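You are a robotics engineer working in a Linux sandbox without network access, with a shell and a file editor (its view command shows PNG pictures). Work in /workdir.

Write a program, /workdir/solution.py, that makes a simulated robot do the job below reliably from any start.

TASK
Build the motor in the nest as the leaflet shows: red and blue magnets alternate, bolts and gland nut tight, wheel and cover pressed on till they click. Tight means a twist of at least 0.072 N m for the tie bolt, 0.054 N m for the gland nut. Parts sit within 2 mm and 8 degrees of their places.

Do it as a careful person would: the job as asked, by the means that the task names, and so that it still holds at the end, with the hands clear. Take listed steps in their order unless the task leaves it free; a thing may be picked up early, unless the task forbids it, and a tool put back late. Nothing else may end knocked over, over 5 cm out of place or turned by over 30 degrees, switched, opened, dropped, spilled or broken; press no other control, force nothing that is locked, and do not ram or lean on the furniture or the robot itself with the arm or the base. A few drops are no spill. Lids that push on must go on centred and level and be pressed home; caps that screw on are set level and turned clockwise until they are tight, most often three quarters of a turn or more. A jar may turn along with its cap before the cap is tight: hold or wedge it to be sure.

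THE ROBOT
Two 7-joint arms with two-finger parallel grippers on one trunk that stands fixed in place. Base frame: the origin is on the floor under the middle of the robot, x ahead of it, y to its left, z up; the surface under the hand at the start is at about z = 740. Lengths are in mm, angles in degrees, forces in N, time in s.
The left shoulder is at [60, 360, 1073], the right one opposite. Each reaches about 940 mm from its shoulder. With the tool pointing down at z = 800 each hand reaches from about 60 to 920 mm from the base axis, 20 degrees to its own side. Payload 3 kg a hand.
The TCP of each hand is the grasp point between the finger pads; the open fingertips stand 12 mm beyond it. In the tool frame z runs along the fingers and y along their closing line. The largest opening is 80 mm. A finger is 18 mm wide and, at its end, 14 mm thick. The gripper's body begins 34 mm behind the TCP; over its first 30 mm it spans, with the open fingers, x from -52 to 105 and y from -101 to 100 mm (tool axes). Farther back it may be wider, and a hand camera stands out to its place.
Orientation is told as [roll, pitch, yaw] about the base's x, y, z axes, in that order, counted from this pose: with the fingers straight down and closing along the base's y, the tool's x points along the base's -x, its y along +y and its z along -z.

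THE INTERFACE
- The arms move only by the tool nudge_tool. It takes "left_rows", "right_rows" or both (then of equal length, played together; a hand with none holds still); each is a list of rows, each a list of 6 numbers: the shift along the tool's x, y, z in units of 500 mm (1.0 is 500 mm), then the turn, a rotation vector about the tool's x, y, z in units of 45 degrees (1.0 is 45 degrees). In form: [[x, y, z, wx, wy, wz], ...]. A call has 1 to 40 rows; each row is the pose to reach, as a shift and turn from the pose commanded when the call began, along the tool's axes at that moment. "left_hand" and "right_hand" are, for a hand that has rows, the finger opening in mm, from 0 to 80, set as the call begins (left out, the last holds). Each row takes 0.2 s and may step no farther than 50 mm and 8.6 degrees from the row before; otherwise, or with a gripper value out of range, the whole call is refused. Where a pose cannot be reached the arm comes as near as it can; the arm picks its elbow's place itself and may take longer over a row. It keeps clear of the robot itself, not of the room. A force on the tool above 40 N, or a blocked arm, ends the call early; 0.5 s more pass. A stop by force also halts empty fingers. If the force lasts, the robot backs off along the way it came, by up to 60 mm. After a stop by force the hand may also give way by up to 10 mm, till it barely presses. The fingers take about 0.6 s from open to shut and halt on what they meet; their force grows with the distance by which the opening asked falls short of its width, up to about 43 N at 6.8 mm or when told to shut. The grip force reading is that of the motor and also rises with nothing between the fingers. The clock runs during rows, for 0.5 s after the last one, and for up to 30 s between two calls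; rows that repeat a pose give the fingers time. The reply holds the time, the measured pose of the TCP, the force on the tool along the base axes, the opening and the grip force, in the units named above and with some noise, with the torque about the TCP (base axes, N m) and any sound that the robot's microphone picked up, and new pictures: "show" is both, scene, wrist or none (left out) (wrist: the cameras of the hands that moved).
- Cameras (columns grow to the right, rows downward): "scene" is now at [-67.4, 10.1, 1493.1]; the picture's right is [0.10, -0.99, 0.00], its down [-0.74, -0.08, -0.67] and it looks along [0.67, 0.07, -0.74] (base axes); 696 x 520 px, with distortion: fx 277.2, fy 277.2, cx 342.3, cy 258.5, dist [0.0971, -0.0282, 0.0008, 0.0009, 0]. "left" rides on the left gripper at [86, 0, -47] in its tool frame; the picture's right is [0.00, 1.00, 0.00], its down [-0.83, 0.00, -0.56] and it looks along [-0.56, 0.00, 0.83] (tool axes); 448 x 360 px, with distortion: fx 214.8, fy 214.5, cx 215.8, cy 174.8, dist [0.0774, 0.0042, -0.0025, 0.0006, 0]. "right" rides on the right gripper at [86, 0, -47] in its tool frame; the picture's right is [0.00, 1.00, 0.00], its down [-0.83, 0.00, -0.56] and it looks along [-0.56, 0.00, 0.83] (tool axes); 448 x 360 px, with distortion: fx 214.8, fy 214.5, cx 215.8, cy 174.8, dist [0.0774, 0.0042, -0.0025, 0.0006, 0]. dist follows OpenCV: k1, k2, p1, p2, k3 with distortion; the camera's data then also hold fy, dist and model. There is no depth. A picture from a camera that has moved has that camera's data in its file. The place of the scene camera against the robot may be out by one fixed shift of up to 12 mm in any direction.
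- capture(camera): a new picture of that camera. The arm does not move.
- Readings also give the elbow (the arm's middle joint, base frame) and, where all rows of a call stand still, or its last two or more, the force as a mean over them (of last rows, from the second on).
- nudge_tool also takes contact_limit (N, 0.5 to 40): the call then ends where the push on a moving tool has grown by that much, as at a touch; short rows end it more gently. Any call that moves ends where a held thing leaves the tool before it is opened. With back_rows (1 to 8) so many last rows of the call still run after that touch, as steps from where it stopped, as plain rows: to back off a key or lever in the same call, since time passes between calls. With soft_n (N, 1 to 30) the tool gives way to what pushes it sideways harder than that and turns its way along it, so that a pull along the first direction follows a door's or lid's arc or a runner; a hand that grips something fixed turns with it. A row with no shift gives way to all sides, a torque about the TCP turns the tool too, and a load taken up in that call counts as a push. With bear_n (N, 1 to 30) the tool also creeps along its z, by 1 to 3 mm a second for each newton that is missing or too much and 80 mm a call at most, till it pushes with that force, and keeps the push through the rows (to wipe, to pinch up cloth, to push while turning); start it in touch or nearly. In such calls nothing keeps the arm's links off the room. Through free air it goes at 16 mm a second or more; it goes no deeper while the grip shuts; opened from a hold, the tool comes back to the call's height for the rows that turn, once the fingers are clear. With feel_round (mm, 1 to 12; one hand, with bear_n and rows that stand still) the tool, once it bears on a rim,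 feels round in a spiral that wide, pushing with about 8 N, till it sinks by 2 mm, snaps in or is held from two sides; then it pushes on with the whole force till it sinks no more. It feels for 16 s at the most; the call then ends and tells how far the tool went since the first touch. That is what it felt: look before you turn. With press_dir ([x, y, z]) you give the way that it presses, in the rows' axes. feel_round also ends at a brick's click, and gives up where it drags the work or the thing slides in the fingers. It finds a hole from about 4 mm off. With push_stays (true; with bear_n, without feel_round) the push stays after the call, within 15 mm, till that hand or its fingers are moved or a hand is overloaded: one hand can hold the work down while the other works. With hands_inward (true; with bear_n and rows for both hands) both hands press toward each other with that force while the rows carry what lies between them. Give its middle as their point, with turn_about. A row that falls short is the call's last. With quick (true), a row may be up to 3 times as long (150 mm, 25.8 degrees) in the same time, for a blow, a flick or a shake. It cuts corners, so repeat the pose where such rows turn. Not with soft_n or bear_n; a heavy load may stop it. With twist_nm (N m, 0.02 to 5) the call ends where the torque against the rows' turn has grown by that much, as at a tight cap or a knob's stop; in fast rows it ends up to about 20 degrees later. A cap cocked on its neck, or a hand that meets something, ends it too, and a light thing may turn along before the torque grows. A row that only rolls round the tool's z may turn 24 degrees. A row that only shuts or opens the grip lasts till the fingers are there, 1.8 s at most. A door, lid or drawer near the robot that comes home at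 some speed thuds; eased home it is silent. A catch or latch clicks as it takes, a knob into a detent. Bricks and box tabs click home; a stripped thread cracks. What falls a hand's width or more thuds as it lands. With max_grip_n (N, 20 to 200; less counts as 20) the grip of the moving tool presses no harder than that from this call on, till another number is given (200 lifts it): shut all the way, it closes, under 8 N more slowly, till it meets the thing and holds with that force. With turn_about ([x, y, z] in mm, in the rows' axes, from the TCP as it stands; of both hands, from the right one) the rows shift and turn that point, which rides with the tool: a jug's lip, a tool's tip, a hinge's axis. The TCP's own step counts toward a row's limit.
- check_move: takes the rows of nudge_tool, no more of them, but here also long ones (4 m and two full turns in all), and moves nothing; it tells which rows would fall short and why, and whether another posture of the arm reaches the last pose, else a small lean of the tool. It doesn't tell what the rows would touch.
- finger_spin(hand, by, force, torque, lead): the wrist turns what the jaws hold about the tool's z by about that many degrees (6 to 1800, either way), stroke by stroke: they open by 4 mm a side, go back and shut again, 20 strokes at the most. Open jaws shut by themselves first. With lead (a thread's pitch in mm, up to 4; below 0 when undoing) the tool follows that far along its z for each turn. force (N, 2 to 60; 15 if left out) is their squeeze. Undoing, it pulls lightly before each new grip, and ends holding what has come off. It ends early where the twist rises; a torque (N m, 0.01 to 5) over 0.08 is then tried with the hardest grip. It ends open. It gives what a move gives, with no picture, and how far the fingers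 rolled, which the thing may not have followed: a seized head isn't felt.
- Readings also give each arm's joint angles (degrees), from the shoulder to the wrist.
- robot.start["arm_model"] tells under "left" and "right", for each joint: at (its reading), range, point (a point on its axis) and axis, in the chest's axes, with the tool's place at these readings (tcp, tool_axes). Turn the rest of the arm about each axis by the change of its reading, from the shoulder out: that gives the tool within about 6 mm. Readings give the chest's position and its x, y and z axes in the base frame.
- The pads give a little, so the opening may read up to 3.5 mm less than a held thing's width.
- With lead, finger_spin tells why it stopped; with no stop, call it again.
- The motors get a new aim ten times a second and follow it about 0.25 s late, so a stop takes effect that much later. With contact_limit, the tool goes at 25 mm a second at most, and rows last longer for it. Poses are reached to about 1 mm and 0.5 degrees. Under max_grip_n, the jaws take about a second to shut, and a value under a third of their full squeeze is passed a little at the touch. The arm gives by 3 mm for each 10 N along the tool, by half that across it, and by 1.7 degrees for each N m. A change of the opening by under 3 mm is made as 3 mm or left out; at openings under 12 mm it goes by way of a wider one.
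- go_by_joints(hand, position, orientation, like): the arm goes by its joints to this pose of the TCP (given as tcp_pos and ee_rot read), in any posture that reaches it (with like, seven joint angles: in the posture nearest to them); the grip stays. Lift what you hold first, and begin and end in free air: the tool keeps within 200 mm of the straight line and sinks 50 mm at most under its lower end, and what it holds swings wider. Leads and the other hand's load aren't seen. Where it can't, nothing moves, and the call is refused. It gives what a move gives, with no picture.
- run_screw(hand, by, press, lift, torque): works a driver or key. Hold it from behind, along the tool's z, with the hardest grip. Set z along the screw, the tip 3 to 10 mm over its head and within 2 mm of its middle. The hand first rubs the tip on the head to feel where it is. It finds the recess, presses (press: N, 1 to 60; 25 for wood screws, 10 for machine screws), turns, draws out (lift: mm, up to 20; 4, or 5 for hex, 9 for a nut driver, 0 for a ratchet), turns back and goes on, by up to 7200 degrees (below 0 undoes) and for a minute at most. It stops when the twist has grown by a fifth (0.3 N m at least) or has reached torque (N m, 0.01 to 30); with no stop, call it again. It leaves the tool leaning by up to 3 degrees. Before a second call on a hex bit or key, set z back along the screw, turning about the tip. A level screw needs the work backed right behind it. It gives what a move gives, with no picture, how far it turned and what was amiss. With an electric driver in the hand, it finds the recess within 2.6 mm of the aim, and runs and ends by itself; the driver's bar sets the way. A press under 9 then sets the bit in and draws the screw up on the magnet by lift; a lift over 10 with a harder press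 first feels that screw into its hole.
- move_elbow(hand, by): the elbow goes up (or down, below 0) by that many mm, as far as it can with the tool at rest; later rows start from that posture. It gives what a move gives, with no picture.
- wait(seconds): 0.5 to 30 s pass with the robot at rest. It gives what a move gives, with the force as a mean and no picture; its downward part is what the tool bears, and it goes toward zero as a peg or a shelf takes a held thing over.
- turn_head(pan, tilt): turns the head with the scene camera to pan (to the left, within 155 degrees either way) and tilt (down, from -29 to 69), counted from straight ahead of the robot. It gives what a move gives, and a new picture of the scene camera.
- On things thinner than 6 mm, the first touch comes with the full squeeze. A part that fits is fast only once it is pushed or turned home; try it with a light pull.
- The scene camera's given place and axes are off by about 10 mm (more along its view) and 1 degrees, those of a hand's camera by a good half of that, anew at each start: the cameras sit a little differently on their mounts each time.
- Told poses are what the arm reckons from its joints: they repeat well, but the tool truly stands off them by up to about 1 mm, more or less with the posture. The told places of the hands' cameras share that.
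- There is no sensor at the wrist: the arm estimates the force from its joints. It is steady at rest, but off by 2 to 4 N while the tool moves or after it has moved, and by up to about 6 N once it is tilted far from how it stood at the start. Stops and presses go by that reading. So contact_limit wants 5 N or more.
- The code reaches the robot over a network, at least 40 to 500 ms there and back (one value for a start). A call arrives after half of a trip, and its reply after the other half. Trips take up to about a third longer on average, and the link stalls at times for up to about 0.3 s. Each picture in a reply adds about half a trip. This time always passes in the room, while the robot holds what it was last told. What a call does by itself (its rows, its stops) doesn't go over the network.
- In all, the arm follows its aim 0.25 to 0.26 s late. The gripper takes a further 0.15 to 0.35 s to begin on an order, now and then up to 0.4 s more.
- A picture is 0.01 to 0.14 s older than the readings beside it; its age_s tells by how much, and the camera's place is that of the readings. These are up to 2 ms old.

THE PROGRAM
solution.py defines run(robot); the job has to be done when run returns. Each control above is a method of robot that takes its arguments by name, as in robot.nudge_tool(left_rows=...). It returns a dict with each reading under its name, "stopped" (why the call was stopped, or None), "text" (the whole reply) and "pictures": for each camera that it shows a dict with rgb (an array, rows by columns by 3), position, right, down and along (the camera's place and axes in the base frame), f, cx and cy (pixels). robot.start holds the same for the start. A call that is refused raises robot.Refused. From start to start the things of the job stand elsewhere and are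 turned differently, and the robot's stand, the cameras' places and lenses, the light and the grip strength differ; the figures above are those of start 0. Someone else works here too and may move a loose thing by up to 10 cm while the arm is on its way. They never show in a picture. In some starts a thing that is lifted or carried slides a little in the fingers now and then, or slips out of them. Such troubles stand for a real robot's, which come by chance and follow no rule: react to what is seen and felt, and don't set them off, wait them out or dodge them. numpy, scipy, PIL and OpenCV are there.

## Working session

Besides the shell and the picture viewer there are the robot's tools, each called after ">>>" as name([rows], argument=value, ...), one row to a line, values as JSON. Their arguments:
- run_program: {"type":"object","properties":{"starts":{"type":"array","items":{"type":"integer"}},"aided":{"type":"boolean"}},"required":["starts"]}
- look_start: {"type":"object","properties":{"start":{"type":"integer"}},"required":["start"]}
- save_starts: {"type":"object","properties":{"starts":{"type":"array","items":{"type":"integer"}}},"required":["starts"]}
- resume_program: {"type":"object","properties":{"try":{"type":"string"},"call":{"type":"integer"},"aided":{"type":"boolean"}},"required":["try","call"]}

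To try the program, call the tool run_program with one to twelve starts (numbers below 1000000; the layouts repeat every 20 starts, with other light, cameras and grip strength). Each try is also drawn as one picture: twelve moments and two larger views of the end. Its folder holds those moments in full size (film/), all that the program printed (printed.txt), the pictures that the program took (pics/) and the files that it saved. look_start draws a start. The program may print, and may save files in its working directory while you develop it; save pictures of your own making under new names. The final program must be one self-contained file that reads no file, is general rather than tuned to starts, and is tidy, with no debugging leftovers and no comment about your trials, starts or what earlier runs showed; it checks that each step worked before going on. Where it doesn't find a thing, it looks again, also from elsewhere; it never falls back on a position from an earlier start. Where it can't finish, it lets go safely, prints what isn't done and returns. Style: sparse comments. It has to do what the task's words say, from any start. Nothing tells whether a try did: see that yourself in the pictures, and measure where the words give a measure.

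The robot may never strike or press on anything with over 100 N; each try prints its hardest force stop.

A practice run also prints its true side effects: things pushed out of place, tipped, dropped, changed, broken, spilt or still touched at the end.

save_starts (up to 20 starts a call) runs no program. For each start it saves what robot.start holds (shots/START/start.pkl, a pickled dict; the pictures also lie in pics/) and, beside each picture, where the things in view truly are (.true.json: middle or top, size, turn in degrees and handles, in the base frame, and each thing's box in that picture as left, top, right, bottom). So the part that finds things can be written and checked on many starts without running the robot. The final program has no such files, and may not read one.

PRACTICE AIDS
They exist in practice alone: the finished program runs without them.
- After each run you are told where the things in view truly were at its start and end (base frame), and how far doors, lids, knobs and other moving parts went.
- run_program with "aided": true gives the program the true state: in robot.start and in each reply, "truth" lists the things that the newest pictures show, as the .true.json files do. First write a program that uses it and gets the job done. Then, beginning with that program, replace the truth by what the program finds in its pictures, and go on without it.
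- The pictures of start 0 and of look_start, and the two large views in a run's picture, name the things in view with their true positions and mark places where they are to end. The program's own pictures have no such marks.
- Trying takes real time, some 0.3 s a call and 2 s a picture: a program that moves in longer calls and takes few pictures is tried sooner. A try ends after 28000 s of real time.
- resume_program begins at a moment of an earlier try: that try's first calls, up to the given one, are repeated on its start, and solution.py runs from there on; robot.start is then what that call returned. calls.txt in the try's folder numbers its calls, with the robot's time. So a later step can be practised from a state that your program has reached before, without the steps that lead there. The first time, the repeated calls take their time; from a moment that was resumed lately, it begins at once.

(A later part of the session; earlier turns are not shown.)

```bash
cd /workdir/runs; awk "/== fit bolt 2/,/## state.*(ok|FAILED)/" 045_start424/log.txt | grep -v "in hand" | cut -c1-175 | tail -n +45 | head -36; ls 045_start426 | grep -v view_ | grep -v state_; sed -n 1,60p ../dev/h_spy.py 2>/dev/null | cut -c1-220; ls ../dev
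```

```text
the bolt 2 was not gripped well
   STROKE bolt 2 (39.8,-154.0,3.0 y-100.2 t88.3) None 62 False
   confirm v684 True 0.69 [ 0.13  0.03 -0.02 -0.01  0.    0.15] (43.6,-158.2,2.2 y-105.7 t88.3) TRUE[54, -120, 3] z-4..11 y-17 t88
   confirm v685 True 0.82 [ 0.2   0.19 -0.01  0.02 -0.01  0.43] (44.1,-155.0,2.2 y-105.3 t88.2) TRUE[54, -120, 3] z-4..11 y-17 t88
   confirm v686 True 0.53 [ 0.53  0.02 -0.05 -0.02  0.01  0.33] (44.8,-155.1,2.2 y-104.9 t88.3) TRUE[54, -120, 3] z-4..11 y-17 t88
   confirm v686 True 0.7 [-0.02 -0.03  0.74  0.11 -0.03  0.04] (44.1,-155.1,2.9 y-105.2 t88.1) TRUE[54, -120, 3] z-4..11 y-17 t88
   [689 ] row 3 (right): the held thing left the tool
the bolt 2 was not gripped well
   STROKE bolt 2 (44.1,-155.1,2.9 y-105.2 t88.1) (0, array([-0.26, -0.96, -0.  ])) 262 False
   confirm v693 True 0.84 [ 0.    0.23  0.05  0.08  0.01 -2.62] (100.5,-306.6,5.3 y0.3 t0.6) 
   confirm v694 True 0.78 [-0.12 -0.17  0.14 -0.17 -0.   -0.13] (100.4,-307.1,5.4 y0.1 t0.7) 
   confirm v694 True 0.79 [-0.03 -0.07 -0.02 -0.09  0.03 -0.09] (100.5,-306.9,5.2 y0.2 t0.7) 
   gripped right (0.1,-0.0,199.1 y-0.0 t180.0) lean 1 cost 4 gap 41.8 j [-2. 46.  3. 68. -3. 65.  2.]
   confirm v698 False 0.33 [-0.83  0.32 -0.01 -0.01  0.    1.24] (45.0,-162.0,2.9 y-104.0 t88.1) TRUE[48, -152, 3] z-4..11 y-16 t88
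   lowered to 0.1 (100.2,-306.6,5.1 y0.3 t0.1) force [-1.3  2.3 -3.3]
   sunk [ 0.1 -0.3  0.1]
   confirm v703 True 0.78 [-0.17 -0.32  0.18 -0.15 -0.18 -0.23] (101.2,-306.6,5.2 y-0.2 t0.2) 
   confirm v707 False 0.16 [-0.13  1.15  0.14 -0.11  0.04 -0.  ] (107.8,-122.9,4.1 y-0.0 t0.1) TRUE[105, -162, 39] z4..74 y-90 t0
   recognise v710 211 0.67 (40.1,-183.7,2.8 y75.9 t88.4) TRUE[48, -152, 3] z-4..11 y-16 t88
   FOUND bolt 2 (40.2,-183.7,2.1 y74.5 t88.0) TRUE[48, -152, 3] z-4..11 y-16 t88
   confirm v713 True 0.8 [ 0.04 -0.26 -0.05 -0.01  0.    0.04] (39.2,-187.0,2.0 y-104.0 t88.0) TRUE[48, -152, 3] z-4..11 y-16 t88
   confirm v714 True 0.57 [ 0.25  0.02 -0.01 -0.01  0.    0.05] (39.5,-186.9,2.0 y-103.9 t88.0) TRUE[48, -152, 3] z-4..11 y-16 t88
   confirm v714 True 0.67 [-0.02  0.01  0.38 -0.57  0.14 -0.14] (39.1,-186.9,2.8 y-104.1 t88.6) TRUE[48, -152, 3] z-4..11 y-16 t88
   gripped right (11.3,4.8,34.8 y84.9 t90.0) lean 5 cost 107 gap 69.1 j [  -3.   57.   19.   83.  -26.   39. -139.]
   HANDED False
   [718 ] row 2 (right): the held thing left the tool
the bolt 2 slipped out of the right hand
   confirm v724 False 0.16 [-0.29  0.41 -0.05  0.17  0.07 -0.  ] (105.7,-127.5,4.0 y-0.0 t0.2) TRUE[105, -162, 39] z4..74 y-90 t0
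   recognise v726 204 0.65 (37.7,-192.2,2.3 y75.9 t88.1) TRUE[45, -161, 3] z-4..11 y-16 t88
   FOUND bolt 2 (37.7,-192.2,2.2 y75.9 t88.1) TRUE[45, -161, 3] z-4..11 y-16 t88
   STROKE bolt 2 (37.7,-192.2,2.2 y75.9 t88.1) None 283 False
   confirm v730 True 0.77 [-0.29 -0.31 -0.05 -0.02  0.01 -0.03] (37.4,-195.5,2.0 y-104.1 t88.1) TRUE[45, -161, 3] z-4..11 y-16 t88
   confirm v731 True 0.85 [ 0.14  0.13 -0.03 -0.01  0.   -0.08] (36.5,-195.4,2.0 y-104.2 t88.1) TRUE[45, -161, 3] z-4..11 y-16 t88
   confirm v731 True 0.75 [-0.83 -1.25  1.05 -0.47  0.12 -0.03] (36.5,-195.8,3.4 y-104.1 t88.6) TRUE[45, -161, 3] z-4..11 y-16 t88
   [733 ] row 1 (right): touch
   [734 ] row 1 (right): touch
calls.txt
film
film.png
log.txt
pics
printed.txt
solution.py
base.py
dv.py
e1.py
ed.py
fix16.pkl
h_dev.py
h_log.py
lay.py
layouts.pkl
leaflets.pkl
lg.py
meas.py
mk.py
nests.pkl
old
qcal.py
rc.py
rl.py
sh.py
sheet.py
survey.pkl
survey2.pkl
t1.py
t2.py
t3.py
t4.py
t5.py
t6.py
t7.py
t8.py
t9.py
tally.py
v1_geom.py
v2_parts.py
v3_arm.py
v4_bench.py
v5_sight.py
v6_plans.py
v7_hands.py
v8_job.py
x.py
x1.py
x2.py
x3.py
x4.py
x5.py
x6.py
x7.py
x8.py
```

```bash
cd /workdir/dev; ls; wc -l v*.py; cat mk.py; ls /workdir/runs | tail -15
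```

```text
base.py
dv.py
e1.py
ed.py
fix16.pkl
h_dev.py
h_log.py
lay.py
layouts.pkl
leaflets.pkl
lg.py
meas.py
mk.py
nests.pkl
old
qcal.py
rc.py
rl.py
sh.py
sheet.py
survey.pkl
survey2.pkl
t1.py
t2.py
t3.py
t4.py
t5.py
t6.py
t7.py
t8.py
t9.py
tally.py
v1_geom.py
v2_parts.py
v3_arm.py
v4_bench.py
v5_sight.py
v6_plans.py
v7_hands.py
v8_job.py
x.py
x1.py
x2.py
x3.py
x4.py
x5.py
x6.py
x7.py
x8.py
   473 v1_geom.py
   132 v2_parts.py
   279 v3_arm.py
   166 v4_bench.py
   435 v5_sight.py
   219 v6_plans.py
   172 v7_hands.py
   299 v8_job.py
  2175 total
import sys,os,glob,pickle,base64
src=''.join(open(f).read() for f in sorted(glob.glob('v[0-9]_*.py')))
if sys.argv[1]!='final':
    for a,b in (("        return worth(best) > 0.25\n","        self.verdict = best, fits[1:]\n"),("        off = untwist(inv(goal) @ askew.pose)\n","        self.verdict = seated, askew\n")):
        assert src.count(a)==1; src=src.replace(a,b+a)
    src+=open('h_dev.py').read()+open('h_log.py').read()
    if len(sys.argv)>3:
        d=glob.glob(f'../runs/{sys.argv[2]}*')[0]
        src+=f"\nimport base64\nN0={sys.argv[3]}\nSTATE=pickle.loads(base64.b64decode({base64.b64encode(open(f'{d}/state_{sys.argv[3]}.pkl','rb').read())!r}))\n"
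    else: src+="\nN0=0\nSTATE=None\n"
    src+=open(sys.argv[1]).read()
open('../solution.py','w').write(src)
compile(src,'s','exec')
044_start419
044_start420
044_start421
045_start422
045_start423
045_start424
045_start425
045_start426
045_start427
045_start428
045_start429
045_start430
045_start431
045_start432
045_start435
```

```bash
cd /workdir/dev; cat v8_job.py
```

```text
# ---------------------------------------------------------------- the job

def spiral(k, step):
    return step * np.sqrt(k) * np.array([np.cos(2.4 * k), np.sin(2.4 * k)])


class Job(Hands):
    def holding(self, part):
        return next((arm for arm in self.arms if arm.part is part), None)

    def holder(self, part):
        """The arm that holds the part from above, once it is fetched."""
        driver, arm = self.parts["driver"], self.holding(part)
        if arm and not (arm.hold.placing and lean(arm.grasp) < 45):
            self.set_aside(arm)
        if part is not driver and not self.holding(part):
            self.rake(part)
            self.put_back(driver)
        return self.holding(part) or self.fetch(part)

    def rake(self, part):
        """Where the part lies in a tight spot, pushes it out over the mat with the driver's bit."""
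        driver, known = self.parts["driver"], {}
        if part.lost or apply(part.pose, part.shape.points)[:, 2].min() > TABLE + 3 or self.trouble(part, part.pose) < 30:
            return
        if not self.holding(driver) and not any(self.stroke(part, p.arm, p.grasp, known) for p in self.picks(driver)[:1]):
            return
        arm, span = self.holder(driver), 7
        for _ in range(24):
            view = self.look(arm, self.viewpoint(arm, self.face(part), heading(arm.tool), 270, 7, part))
            self.check_grasp(arm, view)
            view.blockers.append((DRIVER, arm.load))
            part.lost = not self.confirm(part, [view], span, 0.4)
            stroke = None if part.lost else self.stroke(part, arm, arm.grasp, known)
            if stroke is None:
                return
            (T, way), span = stroke, 16
            self.travel(arm, shifted(T, z=part.shape.height + 6), rest=2)
            arm.move(shifted(T, z=-5), step=4, contact_limit=6, rest=2)
            if arm.tool[2, 3] < T[2, 3]:
                T = shifted(T, z=arm.tool[2, 3] - T[2, 3] + 0.8)
                arm.move(shifted(T, *way * (STROKE + 3.5)), contact_limit=9, rest=1)
                part.pose = shifted(part.pose, *way * max(0, (arm.tool - T)[:3, 3] @ way - 5))
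                arm.move(shifted(arm.target, *-2.5 * way))

    def lower(self, arm, T, entry):
        """Goes down to T, the part meeting the motor that far over it; returns how far above T the hand was stopped."""
        for _ in range(3):
            before = arm.force[2]
            stopped = arm.move(T, contact_limit=7, rest=2)
            height = arm.tool[2, 3] - T[2, 3]
            if not stopped or height < 1 or arm.force[2] - before > 3 or entry - 5 < height < entry + 1:
                break
        return height

    def sink(self, arm, T):
        """Takes the part down to T as far as the fingers allow. Where it catches on a rim, it is pushed a little harder,
        then felt in; if that fails too, it is lifted clear and the answer is false."""
        part, drop = arm.part, self.drop(arm.part, [T], arm.hold)[0]
        limit = max(drop + 1.2, part.loose)
        arm.move(shifted(T, z=part.entry + 2), step=12, rest=2)
        height = drop + self.lower(arm, shifted(T, z=drop), part.entry - drop)
        for options in ({}, {"feel_round": 2.5}):
            if height > limit:
                arm.bear(8 if options else 11, 3, **options)
                caught, height = height, arm.tool[2, 3] - T[2, 3]
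                if limit < height < caught - 3:
                    height = drop + self.lower(arm, shifted(arm.target, z=drop - height), -9)
        if -3 < height <= limit and apart(arm.tool, T) < 4.5:
            return True
        arm.move(shifted(arm.target, z=max(4, part.entry + 6 - height)), step=6)
        return False

    def insert(self, arm):
        """Brings the held part down into its place, as far as the fingers allow; returns that place."""
        part, misses = arm.part, 0
        for attempt in range(6):
            (cost, *_), (goal, *_) = self.placements(arm, part, arm.grasp, arm.hold, arm.tool)
            if not np.isfinite(cost):
                break
            before = arm.grasp
            view = self.look(arm, shifted(goal, z=part.entry + (38 if part.shape is MAGNET else 9)) @ arm.grasp)
            if not self.check_grasp(arm, view, attempt > 0) and part.shape is not DRIVER:
                break
            if np.abs(untwist(inv(before) @ arm.grasp)).max() > 3:
                continue
            if part.shape is MAGNET and misses:
                rotor, turn = self.parts["rotor"], inv(self.goal(part)) @ goal
                self.follow(rotor, [view], [(MAGNET, arm.load)])
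                goal = self.goal(part) @ turn
            if part.shape is BOLT:
                hole = settle([view], BOLT_HOLE, goal, (0.8, 0.8, 0.03, 0.03, 0.03, 0.03), [(BOLT, arm.load)], windows=(2.5, 2, 1.5))
                goal = hole.pose if hole.score > 0.5 else goal
            if self.sink(arm, shifted(goal, *spiral(misses, 1.0)) @ arm.grasp):
                return goal
            misses += 1
        if not (part.slender and self.hand_over(arm)):
            self.set_aside(arm)
        raise Trouble(f"the {part.name} did not go in")

    def press(self, arm, part, force):
        """Presses the part down with the fingertips."""
        poses = np.array([pose(*part.pose[:3, 3], yaw) @ DOWN for yaw in heading(arm.tool) + np.arange(0, 360, 30)])
        poses[:, 2, 3] += self.rise(spread(poses, fingers(part.press).skin(3)), 0, 0)
        T = poses[np.argmin(arm.strain(poses) + 0.02 * np.abs(arm.swing(poses) - arm.swing(arm.tool)))]
        arm.move(shifted(arm.target, z=max(0, T[2, 3] + 10 - arm.target[2, 3])), step=8, rest=2)
        arm.move(shifted(T, z=10), gap=part.press, rest=4)
        if arm.gap > part.press + 4:
            arm.grip(arm.gap + 10)
            raise Trouble(f"the fingers did not shut over the {part.name}")
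        arm.move(shifted(T, z=-1), step=2, contact_limit=6, rest=2)
        arm.bear(force, 6)
        height = arm.tool[2, 3] - T[2, 3]
        arm.move(shifted(arm.target, z=8), step=4)
        return height

    def inspect(self, arm, part):
        """Looks at the part from two sides and tells whether it sits in its place."""
        point = self.face(part) + UP * 6
        first = self.viewpoint(arm, point, heading(arm.tool), 110, 30, *self.parts.values())
        views = [self.look(arm, first, 80),
                 self.look(arm, self.viewpoint(arm, point, self.sideways(arm, first), 110, 30, *self.parts.values()))]
        if part.onto:
            self.follow(self.parts[part.onto], views, self.around(point, self.parts[part.onto]))
        if part.shape is MAGNET:
            part.pose, part.lost = self.goal(part), not self.in_slot(part, views)
            return not part.lost
        others = self.around(point, part)
        if part.shape is ROTOR:
            self.follow(part, views, others, 45)
        goal = part.pose
        seated = settle(views, part.shape, goal, (0.7, 0.7, 0.7, 1, 1, 3), others)
        tilts = [goal] + [about(part.middle, 9 * np.r_[way, 0]) @ goal for way in Disc(1).p[::3]]
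        T = scan(views, part.shape, [shifted(T, z=z) for T in tilts for z in (4, 12)], lattice(3, 1.5, range(-3, 5)), others)[0][1]
        askew = settle(views, part.shape, T, (1.5, 1.5, 2, 5, 5, 3), others)
        off = untwist(inv(goal) @ askew.pose)
        sunk = apply(inv(goal) @ askew.pose, part.shape.points)[:, 2].min() < -0.8
        tilted = np.linalg.norm(off[3:5]) > 6 and not (part.slender or sunk or part.press)
        if askew.score > max(0.5, seated.score + 0.08) and askew.count > max(30, 0.8 * seated.count) and (off[2] > 2.5 or tilted):
            part.pose = askew.pose
            return False
        part.lost = seated.score < 0.42 or self.uncovered(part, views)
        if part.period:
            part.pose = shifted(seated.pose, z=goal[2, 3] - seated.pose[2, 3])
        if part.plug and not part.lost:
            self.orient(part, views)
        return not part.lost and abs(wrap(yaw_of(inv(goal) @ part.pose))) < 6.5

    def choose_slot(self, magnet):
        """Gives the magnet the next free slot of its colour: blue on the nest's x axis, red on its y axis."""
        views = self.look_round(self.face(magnet), 115, 1, magnet)
        magnet.lost = not self.confirm(magnet, views, 7)
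        points = apply(magnet.pose, [(x, 0, z) for x in (-3, 0, 3) for z in range(3, 29, 2)])
        red = self.redness(views, points[unhidden(points, views[0].camera[:3, 3], self.around(points[0], magnet))])
        if magnet.lost or abs(red) < 0.25:
            raise Trouble(f"the {magnet.name} does not show its colour")
        taken = [p.seat[:2, 3] for p in self.parts.values() if p.fitted and p.shape is MAGNET]
        free = [s for s in range(int(red > 0), 4, 2) if not any(np.allclose(SLOTS[s], place) for place in taken)]
        if not free:
            raise Trouble(f"there is no slot left for the {magnet.name}")
        magnet.seat, magnet.colour = pose(*SLOTS[free[0]], 59, 90 * (free[0] + 1)), np.sign(red)

    def in_place(self, part, high=2.0):
        """Whether the part has already come to its place, or no more than so high over it."""
        if part.lost:
            self.find(part)
        if part.pose is None or part.seat is None:
            return False
        offs = [inv(self.goal(part)) @ P for P in self.guises(part)]
        return any(apart(off, np.eye(4)) < 2.5 and off[2, 3] < high and tilt_of(off) < 6
                   and (not part.period or abs(wrap(yaw_of(off), part.period)) < 6.5) for off in offs)

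    def bring(self, part):
        """Gets the part to its place, unless it is there, and returns the arm that is at work there."""
        if not self.in_place(part):
            if part.shape is MAGNET and part.pose is not None:
                self.choose_slot(part)
            arm = self.holder(part)
            clicks, goal = arm.clicks, self.insert(arm)
            if part.shape in (WHEEL, COVER) and arm.clicks == clicks:
                arm.bear(28, 8)
            part.fast = arm.clicks > clicks
            self.let_go(arm, goal)
            return arm
        arm = min(self.arms, key=lambda a: np.linalg.norm(a.shoulder - part.middle))
        self.send_home(self.other(arm))
        self.travel(arm, pose(*self.face(part) + UP * 70, arm.bearing(part.pose)) @ DOWN)
        part.pose = self.goal(part)
        return arm

    def fit(self, part):
        arm = self.bring(part)
        proud = self.press(arm, part, 10) if part.press is not None else 0
        if not self.inspect(arm, part) or proud > 2.5:
            part.pose = shifted(self.goal(part), z=proud) if proud > 2.5 else part.pose
            raise Trouble(f"the {part.name} does not sit in its place")

    def click_on(self, part):
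        arm = self.bring(part)
        clicks = arm.clicks
        proud = 0 if part.fast else self.press(arm, part, 35)
        part.fast |= arm.clicks > clicks
        if not self.inspect(arm, part) or not part.fast:
            part.pose = shifted(self.goal(part), z=max(2.5, proud)) if not (part.fast or part.lost) else part.pose
            raise Trouble(f"the {part.name} has not clicked home")

    def screw_on(self, nut):
        there = self.in_place(nut, nut.loose)
        arm = self.holder(nut)
        nut.pose, arm.part = self.goal(nut) if there else self.insert(arm), None
        for _ in range(4):
            nut.fast = "torque" in (arm.call("finger_spin", by=1200, force=15, torque=0.08, lead=1.25)["stopped"] or "")
            if nut.fast:
                break
        if not self.inspect(arm, nut) or not nut.fast:
            raise Trouble("the gland nut is not tight")

    def square_up(self, rotor):
        """Turns the rotor so that its slots are square to the nest."""
        for _ in range(2):
            if abs(wrap(yaw_of(inv(self.goal(rotor)) @ rotor.pose), 90)) > 3:
                arm = self.fetch(rotor)
                turn = wrap(yaw_of(inv(self.goal(rotor)) @ arm.load), 90)
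                arm.move(about(arm.load[:3, 3], -turn * UP) @ arm.target, rest=2)
                self.let_go(arm)
                self.inspect(arm, rotor)

    def tighten(self, bolt):
        arm, head = self.holder(self.parts["driver"]), apply(bolt.pose, (0, 0, 70))
        for attempt in range(5):
            tip = head + np.r_[spiral(attempt, 2.0), 6]
            self.check_grasp(arm, self.look(arm, shifted(self.driving(arm, arm.grasp, tip), z=12)), attempt > 0)
            arm.move(self.driving(arm, arm.grasp, tip), step=8, rest=2)
            clicks = arm.clicks
            arm.call("run_screw", by=3600, press=10, lift=4)
            if arm.clicks > clicks and arm.load[2, 3] < head[2] - 4.4:
                bolt.pose = shifted(bolt.pose, z=-3)
                return
        raise Trouble(f"the {bolt.name} is not tight")

    def put_back(self, tool):
        if tool.lost:
            self.find(tool)
        if not self.holding(tool) and np.linalg.norm((tool.pose - self.goal(tool))[:3, 3]) < 8:
            return
        arm = self.holder(tool)
        self.let_go(arm, self.insert(arm))
        views = [self.look(arm, self.viewpoint(arm, self.face(tool), heading(arm.tool), 90, 40, tool), 80)]
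        if not self.confirm(tool, views, 4):
            tool.lost = True
            raise Trouble(f"the {tool.name} is not back in its stand")

    def put_away(self, driver):
        """Rakes out the parts that are still to come while the driver is in the hand, and puts it back."""
        for part in self.parts.values():
            if self.holding(driver) and part.home is None and not part.fitted:
                self.rake(part)
        self.put_back(driver)

    def steps(self):
        """The leaflet's steps: what to do, with which part, and the words for it."""
        parts = list(self.parts.values())
        fits, bolts, (driver, board, wheel, cover, nut) = [(self.fit, p, "fitted") for p in parts[:-5]], parts[-9:-5], parts[-5:]
        square = self.square_up, self.parts["rotor"], "set square"
        return [*fits[:3], square, *fits[3:7], square, *fits[7:],
                *((self.tighten, bolt, "tightened") for bolt in bolts), (self.put_away, driver, "put back"),
                (self.fit, board, "fitted"), (self.click_on, wheel, "pressed on"), (self.click_on, cover, "pressed on"),
                (self.screw_on, nut, "screwed on")]

    def persist(self, step, *arguments, tries=8):
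        for _ in range(tries):
            try:
                step(*arguments)
                return True
            except (Trouble, self.robot.Refused) as trouble:
                print(trouble)
        return False

    def withdraw(self):
        for arm in self.arms:
            if arm.part is self.parts["driver"]:
                self.persist(self.put_back, arm.part, tries=1)
            if arm.part and not self.persist(self.set_aside, arm, tries=3):
                arm.move(shifted(arm.target, z=TABLE - arm.target[2, 3]), contact_limit=7)
                self.let_go(arm)
            self.send_home(arm)


def run(robot):
    job = Job(robot)
    steps = job.steps()
    if job.persist(job.survey, tries=2):
        while steps and job.persist(*steps[0][:2]):
            steps.pop(0)[1].fitted = True
    if job.nest is not None:
        job.persist(job.withdraw, tries=3)
    print("not done: " + ", ".join(f"{part.name} {done}" for _, part, done in steps) if steps else "the motor is built")
```

```bash
cd /workdir/dev; cat v7_hands.py; cat v6_plans.py
```

```text
# ---------------------------------------------------------------- taking things

class Hands(Planner):
    def study(self, arm, part, T):
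        """Looks at the part from beside the pose T; false if it has turned out to lie otherwise than was thought."""
        before = part.pose
        self.send_home(self.other(arm))
        view = self.look(arm, self.viewpoint(arm, self.face(part), self.sideways(arm, T), 115, 22, part), 80)
        if not self.confirm(part, [view], 7):
            part.lost = True
            raise Trouble(f"the {part.name} is not where it was")
        if part.home is not None and part.plug and part.oriented:
            self.orient(part, [view])
        moved = untwist(inv(before) @ part.pose)
        return view if np.linalg.norm(moved[:3]) < 3.5 and np.linalg.norm(moved[3:]) < 8 else None

    def pick(self, part, plan):
        """Looks from the side and from just above, then grips the part; false if the plan has to be made anew."""
        arm, part.pose = plan.arm, plan.pose
        side_view = self.study(arm, part, plan.pose @ plan.grasp)
        if side_view is None:
            return False
        T = part.pose @ plan.grasp
        clear = self.rise(spread([T], fingers(round(plan.opening)).skin(5)), 10, 9)[0]
        view = self.look(arm, arm.drawn_in(shifted(T, z=max(clear, 12)), 0), min(80, plan.opening + 16))
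        if not (self.confirm(part, [view], 3, keep=True) and self.confirm(part, [side_view, view], 3)):
            part.lost = True
            raise Trouble(f"the {part.name} is not where it was")
        T = part.pose @ plan.grasp
        way = unit(UP - T[2, 1] * T[:3, 1])
        arm.move(shifted(T, *way * (arm.target[2, 3] - T[2, 3])), gap=plan.opening, rest=3)
        self.close_on(part, part.pose, plan)
        return True

    def close_on(self, part, at, plan):
        arm, hold, T = plan.arm, plan.hold, at @ plan.grasp
        for _ in range(2):
            arm.move(T, contact_limit=10, rest=2)
            if np.linalg.norm((arm.tool - T)[:3, 3]) < 2.5 or np.linalg.norm(arm.force) > 8:
                break
        if np.linalg.norm((arm.tool - T)[:3, 3]) > 2.5:
            raise Trouble(f"the fingers were stopped short of the {part.name}")
        shallow = (inv(plan.grasp) @ hold.frame)[2, 3] > 10.5
        for deeper in (0, 0.5, 0.5) if shallow else (0, 1.8):
            if deeper:
                arm.move(arm.target @ pose(z=deeper), rest=2)
            off = untwist(inv(T) @ arm.tool)
            stopped = arm.grip(0, rest=4) and arm.move(shifted(arm.target, z=0.5), gap=0, rest=4)
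            gap = arm.gap
            if not stopped and max(1.0, hold.width - 4) < gap < hold.width + 2.5:
                arm.part, arm.hold, part.pose = part, hold, None
                arm.grasp = arm.taken = plan.grasp @ twist(off * (1, 0, 1, 0, 1, 0))
                return
            arm.grip(hold.girth + 8)
            if not (hold.width < gap < hold.girth + 1 or shallow and gap < 1):
                break
        raise Trouble(f"the {part.name} was not gripped well")

    def let_go(self, arm, at=None):
        part, arm.part = arm.part, None
        part.pose = arm.load if at is None else at
        for _ in range(3):
            if not arm.grip(arm.hold.girth + 7, rest=4):
                break

    def set_aside(self, arm):
        """Sets the held part down, as flat as the hand can lay it, on a free place that either hand can get at."""
        part, now = arm.part, arm.load
        leans = np.array([pose(pitch=p) @ DOWN for p in np.arange(-44, 44.1, 0.5)])
        lowest, middle = (spread(leans @ inv(arm.grasp), points)[..., 2].min(1) for points in (part.shape.points, [part.shape.middle]))
        tips, body = (spread(leans, points)[..., 2].min(1) for points in (fingers(round(arm.hold.girth + 7)).points, HAND_SKIN))
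        spares = np.max([0 * lowest, lowest - tips + 0.5, lowest - body + 5], 0)
        flattest = np.argmin(middle - lowest + 2 * spares)
        level, spare = shifted(leans[flattest], z=-lowest[flattest]) @ inv(arm.grasp), spares[flattest]
        level = shifted(level, *-apply(level, part.shape.middle)[:2])
        spots = lattice(420, 20) + (530, self.nest[1, 3], TABLE)
        spots = spots[(spots[:, 0] > 380) & (spots[:, 0] < 720)]
        room = np.vstack([Shape(Slab(Disc(r), z, z)).skin(20) for r, z in ((min(85, part.shape.radius + 22), 1), (75, 44), (115, 55))])
        spots = spots[self.rise(spots[:, None] + room, 14, 1) <= 0]
        way = np.linalg.norm(spots - now[:3, 3], axis=1) + np.linalg.norm(spots - self.nest[:3, 3], axis=1)
        places = np.array([pose(*spot, yaw) @ level for spot in spots[np.argsort(way)[:25]] for yaw in range(0, 360, 30)])
        T = pose(z=spare) @ places @ arm.grasp
        cost = (np.repeat(np.sort(way)[:25], 12) / 40 + arm.strain(T) + self.crowding(arm, T)
                + 0.02 * np.abs(arm.swing(T) - arm.swing(arm.tool)))
        cost[self.rise(spread(places, part.shape.skin(8)), 12, -1) > 0] = np.inf
        if not np.isfinite(cost.min()):
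            raise Trouble(f"there is no room to set the {part.name} down")
        T = T[cost.argmin()]
        self.travel(arm, shifted(T, z=8), rest=1)
        arm.move(shifted(T, z=-1), contact_limit=7, rest=2)
        self.let_go(arm, self.rested(part, places[cost.argmin()]))
        unsteady = spare > 4 or abs(wrap(tilt_of(level), 90)) > 4 or part.slender and abs(level[2, 2]) > 0.5
        part.lost = unsteady or not part.oriented

    def hand_over(self, arm):
        """The other hand takes the part over in the air, in a hold from which it can go in; false if it cannot."""
        part, other = arm.part, self.other(arm)
        for (grasp, plan), turn in itertools.product(self.meetings(arm, part, arm.grasp, arm.hold)[:60], (50, -50, 0)):
            A, B = plan.pose @ grasp, plan.pose @ plan.grasp
            askance, behind = (B @ pose(z=-110, yaw=yaw) for yaw in (turn * part.slender, 0))
            if (np.isfinite(other.strain(askance)) and self.rise(other.body([askance]), 20, 18, part)[0] <= 0
                    and all(a.posture(T) is not None for a, T in ((arm, A), (other, B), (other, behind), (other, askance)))
                    and hand_gap(A, arm.gap, self.route(other, askance, 80), 80).min() > 25):
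                break
        else:
            return False
        arm.grasp = arm.taken = grasp
        self.travel(arm, A, rest=2)
        try:
            views = [self.look(other, askance, 80)]
            other.move(behind, gap=plan.opening)
            other.move(B @ pose(z=-35), step=20, rest=3, show=True)
            views.append(other.view())
            arm.grip(None, rest=1)
            seen = self.sight_held(arm, views)
            other.move(seen @ plan.grasp @ pose(z=-25), rest=2)
            self.close_on(part, seen, plan)
        except Trouble:
            self.back_away(other)
            raise
        self.let_go(arm)
        part.pose = None
        self.back_away(arm)
        return True

    def back_away(self, arm):
        arm.move(arm.target @ pose(z=-40), step=10)
        arm.move(arm.drawn_in(arm.target @ pose(z=-100)))
        self.send_home(arm)

    def sight_held(self, arm, views):
        """The pose of the part in this hand, as the other hand's views show it."""
        shape, hand = arm.part.shape, hand_at(arm.tool, arm.gap)
        turns = [arm.tool @ pose(pitch=a) @ inv(arm.grasp) for a in range(-12, 13, 4)]
        T = scan(views, shape, turns, lattice(5, 1.0, range(-5, 6)), hand)[0][1]
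        fits = [settle(views, shape, P, (1.5, 1.5, 1.5, 2, 2, 2), hand) for P in (arm.load, T)]
        fit = fits[fits[1].score > fits[0].score + 0.04]
        return fit.pose if fit.score > 0.25 else arm.load

    def fetch(self, part):
        """Gets the part into a hand that can put it in, and returns that arm."""
        for _ in range(6):
            if part.lost:
                self.find(part)
            if not part.oriented:
                part.oriented = self.orient(part, self.look_round(part.middle, 150, 4, part))
            picks = self.picks(part)
            plan = self.direct_plan(part, picks)
            if plan is None or plan.cost > 14:
                picks = self.picks(part, True)
                plan = self.direct_plan(part, picks)
            if plan and part.oriented and plan.cost < max(22, picks[0].cost + 6):
                if self.pick(part, plan):
                    return plan.arm
                continue
            if not picks:
                break
            if part.slender or min(map(tilt_of, self.guises(part))) > 25:
                takeovers = {arm: self.takeovers(self.other(arm), part) for arm in self.arms}
                passing = [p for p in picks if takeovers[p.arm]][:300]
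                plan = next((p for p in passing if any(pairings(part, p.grasp, p.hold, takeovers[p.arm]))), picks[0])
                if self.pick(part, plan):
                    arm = self.other(plan.arm) if self.hand_over(plan.arm) else plan.arm
                    if part.oriented and arm is not plan.arm:
                        return arm
                    self.set_aside(arm)
            elif self.pick(part, picks[0]):
                self.set_aside(picks[0].arm)
        part.lost = part.pose is not None
        raise Trouble(f"no hand can get at the {part.name}")


# ---------------------------------------------------------------- choosing how to take things

STROKE = 20.0


@functools.lru_cache(None)
def grasps(part, fine):
    """All tool poses, in the part's frame, at which only the pads touch it; their holds, flaws, and fitness for placing."""
    near, found = HAND_SKIN[np.linalg.norm(HAND_SKIN, axis=1) < 125], []
    upright_only = part.shape in (DRIVER, WHEEL, COVER, NUT)
    for hold, pitch in itertools.product(part.holds, range(-180, 180, 5 if fine else 10)):
        pads = fingers(round(hold.width + 2.5)).skin(4)
        corner = np.clip(6.5 * np.sin(np.radians(2 * pitch)), -5, 5) * (part.shape.height < 25 or hold.ends)
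        offs = [(0, corner)]
        if fine:
            offs += [(k * hold.aside, corner) for k in (-1, -0.5, 0.5, 1)] if hold.aside else [(0, x) for x in (-5.5, -3, 3, 5.5)]
        for (aside, along), jaw in itertools.product(offs, hold.jaws or range(0, 360, 10 if fine else 15)):
            G = hold.frame @ pose(yaw=jaw) @ pose(aside, pitch=pitch) @ DOWN @ pose(along, 0, -hold.short - hold.out)
            if hold.jaws or not jaw:
                free = part.shape.distance(apply(G, pads)).min() > 0.2 and part.shape.distance(apply(G, near)).min() > 3
            if free:
                placing = hold.placing and (not pitch and not along if upright_only else abs(pitch) <= 15 and not aside)
                found.append((G, hold, 0.3 * abs(aside) + 0.8 * abs(along - corner), placing))
    return tuple(np.array(column) for column in zip(*found))


def hand_gap(A, gap_a, poses, gap_b):
    """How much room there is between a hand at A and one at each of the poses; the fingers need less of it."""
    back = inv(A) @ np.asarray(poses)
    tips, body, mine = spread(back, fingers(round(gap_b)).skin(4)), spread(back, HAND_SKIN), fingers(round(gap_a))
    return np.min([mine.distance(tips).min(1) + 5, mine.distance(body).min(1)]
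                  + [shape.distance(points).min(1) for shape in (PALM, CUFF) for points in (tips, body)], 0)


def pairings(part, grasp, hold, takeovers):
    """The takeovers that a hand with this grasp leaves room for: (this grasp, theirs, its hold, cost)."""
    for mine, (theirs, their_hold, cost) in itertools.product([grasp, part.flip @ grasp][:1 + part.flips], takeovers):
        room = hand_gap(mine, hold.girth + 7, [theirs @ pose(z=-d) for d in (0, 15, 40)], their_hold.girth + 13).min()
        if room > 6.5:
            yield mine, theirs, their_hold, cost + 0.5 * max(0, 14 - room)


def pushes(part, tight):
    """Where the driver's bit can be set beside the part, the ways to push from there, and the part's moves.
    In a tight spot the bit is set closer. A long part slides lengthwise or rolls, a bolt round a point beyond its tip."""
    foot, axis, outline = np.r_[part.middle[:2], TABLE + 3], part.pose[:3, 2] * (1, 1, 0), hull(apply(part.pose, part.shape.points))
    long, apex = part.shape.height > 60 and np.linalg.norm(axis) > 0.9, 98 if part.shape is BOLT else 1e4
    found = [(foot, way, pose(*STROKE * way)) for way in ((-unit(axis), unit(axis)) if long else Disc(1).p @ np.eye(2, 3))]
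    for end, turn in itertools.product((0, -20, 20) if long else (), (-UP, UP)):
        roll = about(foot - apex * axis, turn * np.degrees((STROKE - 2.7) / apex))
        found.append((foot + end * axis, unit(np.cross(turn, axis)), roll))
    spots, ways, moves = map(np.array, zip(*found))
    rays = spots[:, None] - ways[:, None] * np.arange(0, 70, 0.5)[:, None]
    return rays[np.arange(len(ways)), (outline.outside(rays) > (4.8 if tight else 6.5)).argmax(1)], ways, moves


class Plan:
    def __init__(self, cost, arm, part_pose, grasp, hold, placing, opening):
        self.cost, self.arm, self.pose, self.grasp, self.hold = cost, arm, part_pose, grasp, hold
        self.placing, self.opening = placing, opening


class Planner(Sight):
    def guises(self, part):
        """The poses in which the part looks as it does now."""
        P = part.pose
        if not part.period and 6 < tilt_of(P) < 174:
            P = P @ pose(yaw=np.degrees(np.arctan2(P[2, 1], P[2, 0])))
        return [P, P @ part.flip] if part.flips else [P]

    def crowding(self, arm, poses, *without, care=1.0):
        """A cost for poses that bring the hand's body near to things."""
        cost, near = np.zeros(len(poses)), np.arange(len(poses))
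        for side, above, price in ((15, 12, 3.0), (8, 5, 4.0), (4 * care, 2.5 * care, np.inf)):
            parts = [i[self.rise(arm.body(poses[i]), side, above, *without) > 0] for i in np.split(near, range(600, len(near), 600))
                     if len(i)]
            near = np.concatenate(parts) if parts else near
            cost[near] += price
        return cost

    def picks(self, part, fine=False, care=1.0):
        """The ways to take the part from where it lies, best first. If a fine search finds none, it is made again with
        less room to spare."""
        G, holds, flaws, placing = grasps(part, fine)
        plans, sunk = [], self.rise(spread([part.pose], part.shape.skin(4)), -2, 0, part)[0]
        for P, hold in itertools.product(self.guises(part), part.holds):
            P = shifted(P, z=sunk if -3 < sunk < 1.2 else 0)
            T = P @ G
            chosen = np.flatnonzero((holds == hold) & (lean(T) < 43) & (np.abs(T[:, 2, 1]) < 0.45))
            if not len(chosen):
                continue
            T = T[chosen]
            tips = [self.rise(spread(T, fingers(round(gap)).skin(5)), 0.6, 0.6, part)
                    for gap in (hold.width, hold.girth + 6, hold.girth + 13)]
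            palm = self.rise(spread(T, PALM.skin(11)), 5 * care, 2.8 * care, part)
            back = np.max([0 * palm, palm, *tips[:2]], 0) / np.cos(np.radians(lean(T)))
            T[:, :3, 3] -= back[:, None] * T[:, :3, 2]
            roomy = tips[2] < back + 0.1
            base = (0.9 * lean(T) + 2.0 * back + 3.0 * ~roomy + 40 * np.abs(T[:, 2, 1]) + flaws[chosen]
                    + 6.0 * (hold is not part.holds[0]) + 0.014 * hold.width ** 2 * hold.ends + 25 * (1 - care))
            base[hold.short + back > 12.1 - 0.5 * care] = np.inf
            for arm in self.arms:
                cost = base + arm.strain(T)
                ok = np.flatnonzero(np.isfinite(cost))
                cost[ok] += self.crowding(arm, T[ok], part, care=care)
                plans += [Plan(cost[i], arm, P, inv(P) @ T[i], hold, placing[chosen[i]], hold.girth + (13 if roomy[i] else 6))
                          for i in ok if np.isfinite(cost[i])]
        return self.picks(part, True, 0.2) if fine and care == 1 and not plans else sorted(plans, key=lambda plan: plan.cost)

    def drop(self, part, poses, hold):
        """How far over its seat the part has to be let go to keep the fingertips off the motor."""
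        return np.maximum(0, np.max([self.rise(spread(poses, fingers(round(gap)).skin(5)), 0.2, 0.7, part)
                                     for gap in (hold.width + 1, hold.girth + 6)], 0))

    def placements(self, arm, part, grasp, hold, start):
        """The cost of each way to put the part in with this grasp, and its goal; best first."""
        goals = np.array([self.goal(part) @ pose(yaw=a) for a in range(0, 360, part.period or 15)])
        T = goals @ grasp
        cost = arm.strain(T) + 0.01 * np.abs(arm.swing(T) - arm.swing(start))
        cost[arm.stretch(pose(z=part.entry + 10) @ T) > STRETCH] = np.inf
        ok = np.flatnonzero(np.isfinite(cost))
        if len(ok):
            drop = self.drop(part, T[ok], hold)
            T[ok, 2, 3] += drop
            cost[ok] += np.where(drop > part.loose, np.inf, 0.7 * drop) + self.crowding(arm, T[ok], part)
        return np.sort(cost), goals[np.argsort(cost)]

    def direct_plan(self, part, picks):
        """The best of the picks from which the part can go straight into the motor."""
        best, least, cheapest = None, np.inf, np.inf
        for plan in [p for p in picks if p.placing][:150]:
            if plan.cost + cheapest > least + 3:
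                break
            cost = self.placements(plan.arm, part, plan.grasp, plan.hold, plan.pose @ plan.grasp)[0][0]
            cheapest = min(cheapest, cost)
            if plan.cost + cost < least:
                best, least = plan, plan.cost + cost
        return best

    def takeovers(self, arm, part):
        """The straight grasps with which this arm can put the part in: (grasp, hold, cost)."""
        G, holds, _, placing = grasps(part, False)
        found = [(G[i], holds[i], self.placements(arm, part, G[i], holds[i], arm.home)[0][0])
                 for i in np.flatnonzero(placing & (G[:, 2, 2] < -0.999))]
        return [takeover for takeover in found if np.isfinite(takeover[2])]

    def meetings(self, arm, part, grasp, hold):
        """Pairs of this hand's grasp and a plan for the other to take the part over in the air; best first."""
        other, plans = self.other(arm), []
        spots = [(x, y, TABLE + z) for x in (400, 460, 520) for y in (-70, 0, 70) for z in (75, 150, 230, 320)]
        turns = [pose(yaw=way) @ pose(roll=-arm.sign * tilt) @ pose(yaw=spin) @ DOWN
                 for way in (-25, 0, 25) for tilt in range(15, 91, 15) for spin in range(0, 360, 15)]
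        A = np.array([shifted(R, *spot) for spot in spots for R in turns])
        A = A[np.isfinite(arm.strain(A))]
        for mine, theirs, their_hold, price in pairings(part, grasp, hold, self.takeovers(other, part)):
            B = A @ inv(mine) @ theirs
            cost = (arm.strain(A) + other.strain(B) + other.strain(B @ pose(z=-110)) + (lean(A) ** 2 + 1.5 * lean(B) ** 2) / 1500
                    + (A[:, 2, 3] - TABLE) / 15 + price)
            cost[(arm.sign * (arm.wrist(A) - other.wrist(B))[:, 1] < 250) | (lean(B) > 95)] = np.inf
            best = np.argsort(cost)[:60]
            best = best[np.isfinite(cost[best])]
            if len(best):
                load = spread(A[best] @ inv(mine), part.shape.skin(8))
                points = [load, arm.body(A[best]), *(other.body(B[best] @ pose(z=-d)) for d in (0, 55, 110))]
                ups = np.maximum(self.rise(np.concatenate(points, 1), 25, 22, part), TABLE + 45 - load[..., 2].min(1)).clip(0)
                plans += [(mine, Plan(cost[k] + up / 15, other, shifted(A[k] @ inv(mine), z=up), theirs, their_hold, True,
                                      their_hold.girth + 13)) for k, up in zip(best, ups)]
        return sorted(plans, key=lambda pair: pair[1].cost)

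    def driving(self, arm, grasp, tip):
        """The hand's pose that has the driver's tip at this point."""
        return min((arm.leaned(pose(*tip, yaw) @ grasp, tip, 14) for yaw in range(0, 360, 15)),
                   key=lambda T: arm.strain(T) + 0.2 * lean(T) + 0.03 * abs(arm.swing(T) - arm.swing(arm.tool)))

    def trouble(self, part, T, fine=False):
        """The cost of taking the part from the pose T, with the driver in its stand."""
        driver = self.parts["driver"]
        now, part.pose, driver.pose = (part.pose, driver.pose), T, self.goal(driver)
        picks = self.picks(part) or fine and self.picks(part, True)
        part.pose, driver.pose = now
        return picks[0].cost if picks else np.inf

    def stroke(self, part, arm, grasp, known, tight=False):
        """The first of the strokes with which the driver's bit can push the part to where it is easier to take:
        the hand's pose and the way, or None. known keeps the costs of the places tried."""
        driver, skin, middle = self.parts["driver"], apply(part.pose, part.shape.skin(4)) + 2 * UP, part.middle
        tips, ways, moves = pushes(part, tight)
        far = tips.mean(0) + 45 * unit((middle - arm.shoulder) * (1, 1, 0))
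        hand = shifted(self.driving(arm, grasp, far), *-far)

        def cell(S):
            return tuple(np.round(np.r_[apply(S, middle)[:2] / 16, 3 * (S @ part.pose)[:2, 2]]))

        here = cell(np.eye(4))
        known[here] = self.trouble(part, part.pose, True)
        best, least, places, seen = None, known[here] - 8, [(np.eye(4), None, 0)], {here}
        for S, first, count in places:
            if count == 18 or least < 14 + 2 * count or len(seen) > (400 if best else 1500):
                break
            new = np.array([i for i, move in enumerate(moves) if cell(S @ move) not in seen], int)
            if len(new):
                new = new[self.rise(spread(S @ moves[new], skin), -0.7 if tight else 4, 0, part, driver) <= 0]
            for along in (0, STROKE / 2, STROKE):
                if len(new):
                    T = np.array([shifted(hand, *tip) for tip in apply(S, tips[new] + along * ways[new])])
                    tool = np.concatenate([arm.body(T), spread(T @ inv(grasp), DRIVER.skin(5))], 1)
                    new = new[np.isfinite(arm.strain(T)) & (self.rise(tool, 1 if tight else 3, 1, part, driver) <= 0)]
            for i in new:
                there = cell(S @ moves[i])
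                if there not in seen:
                    seen.add(there)
                    places.append((S @ moves[i], first or (shifted(hand, *tips[i]), ways[i]), count + 1))
                    if there not in known:
                        known[there] = self.trouble(part, S @ moves[i] @ part.pose)
                    if known[there] + 2 * count < least:
                        best, least = places[-1][1], known[there] + 2 * count
        return best if best or tight or known[here] < 70 else self.stroke(part, arm, grasp, known, True)
```

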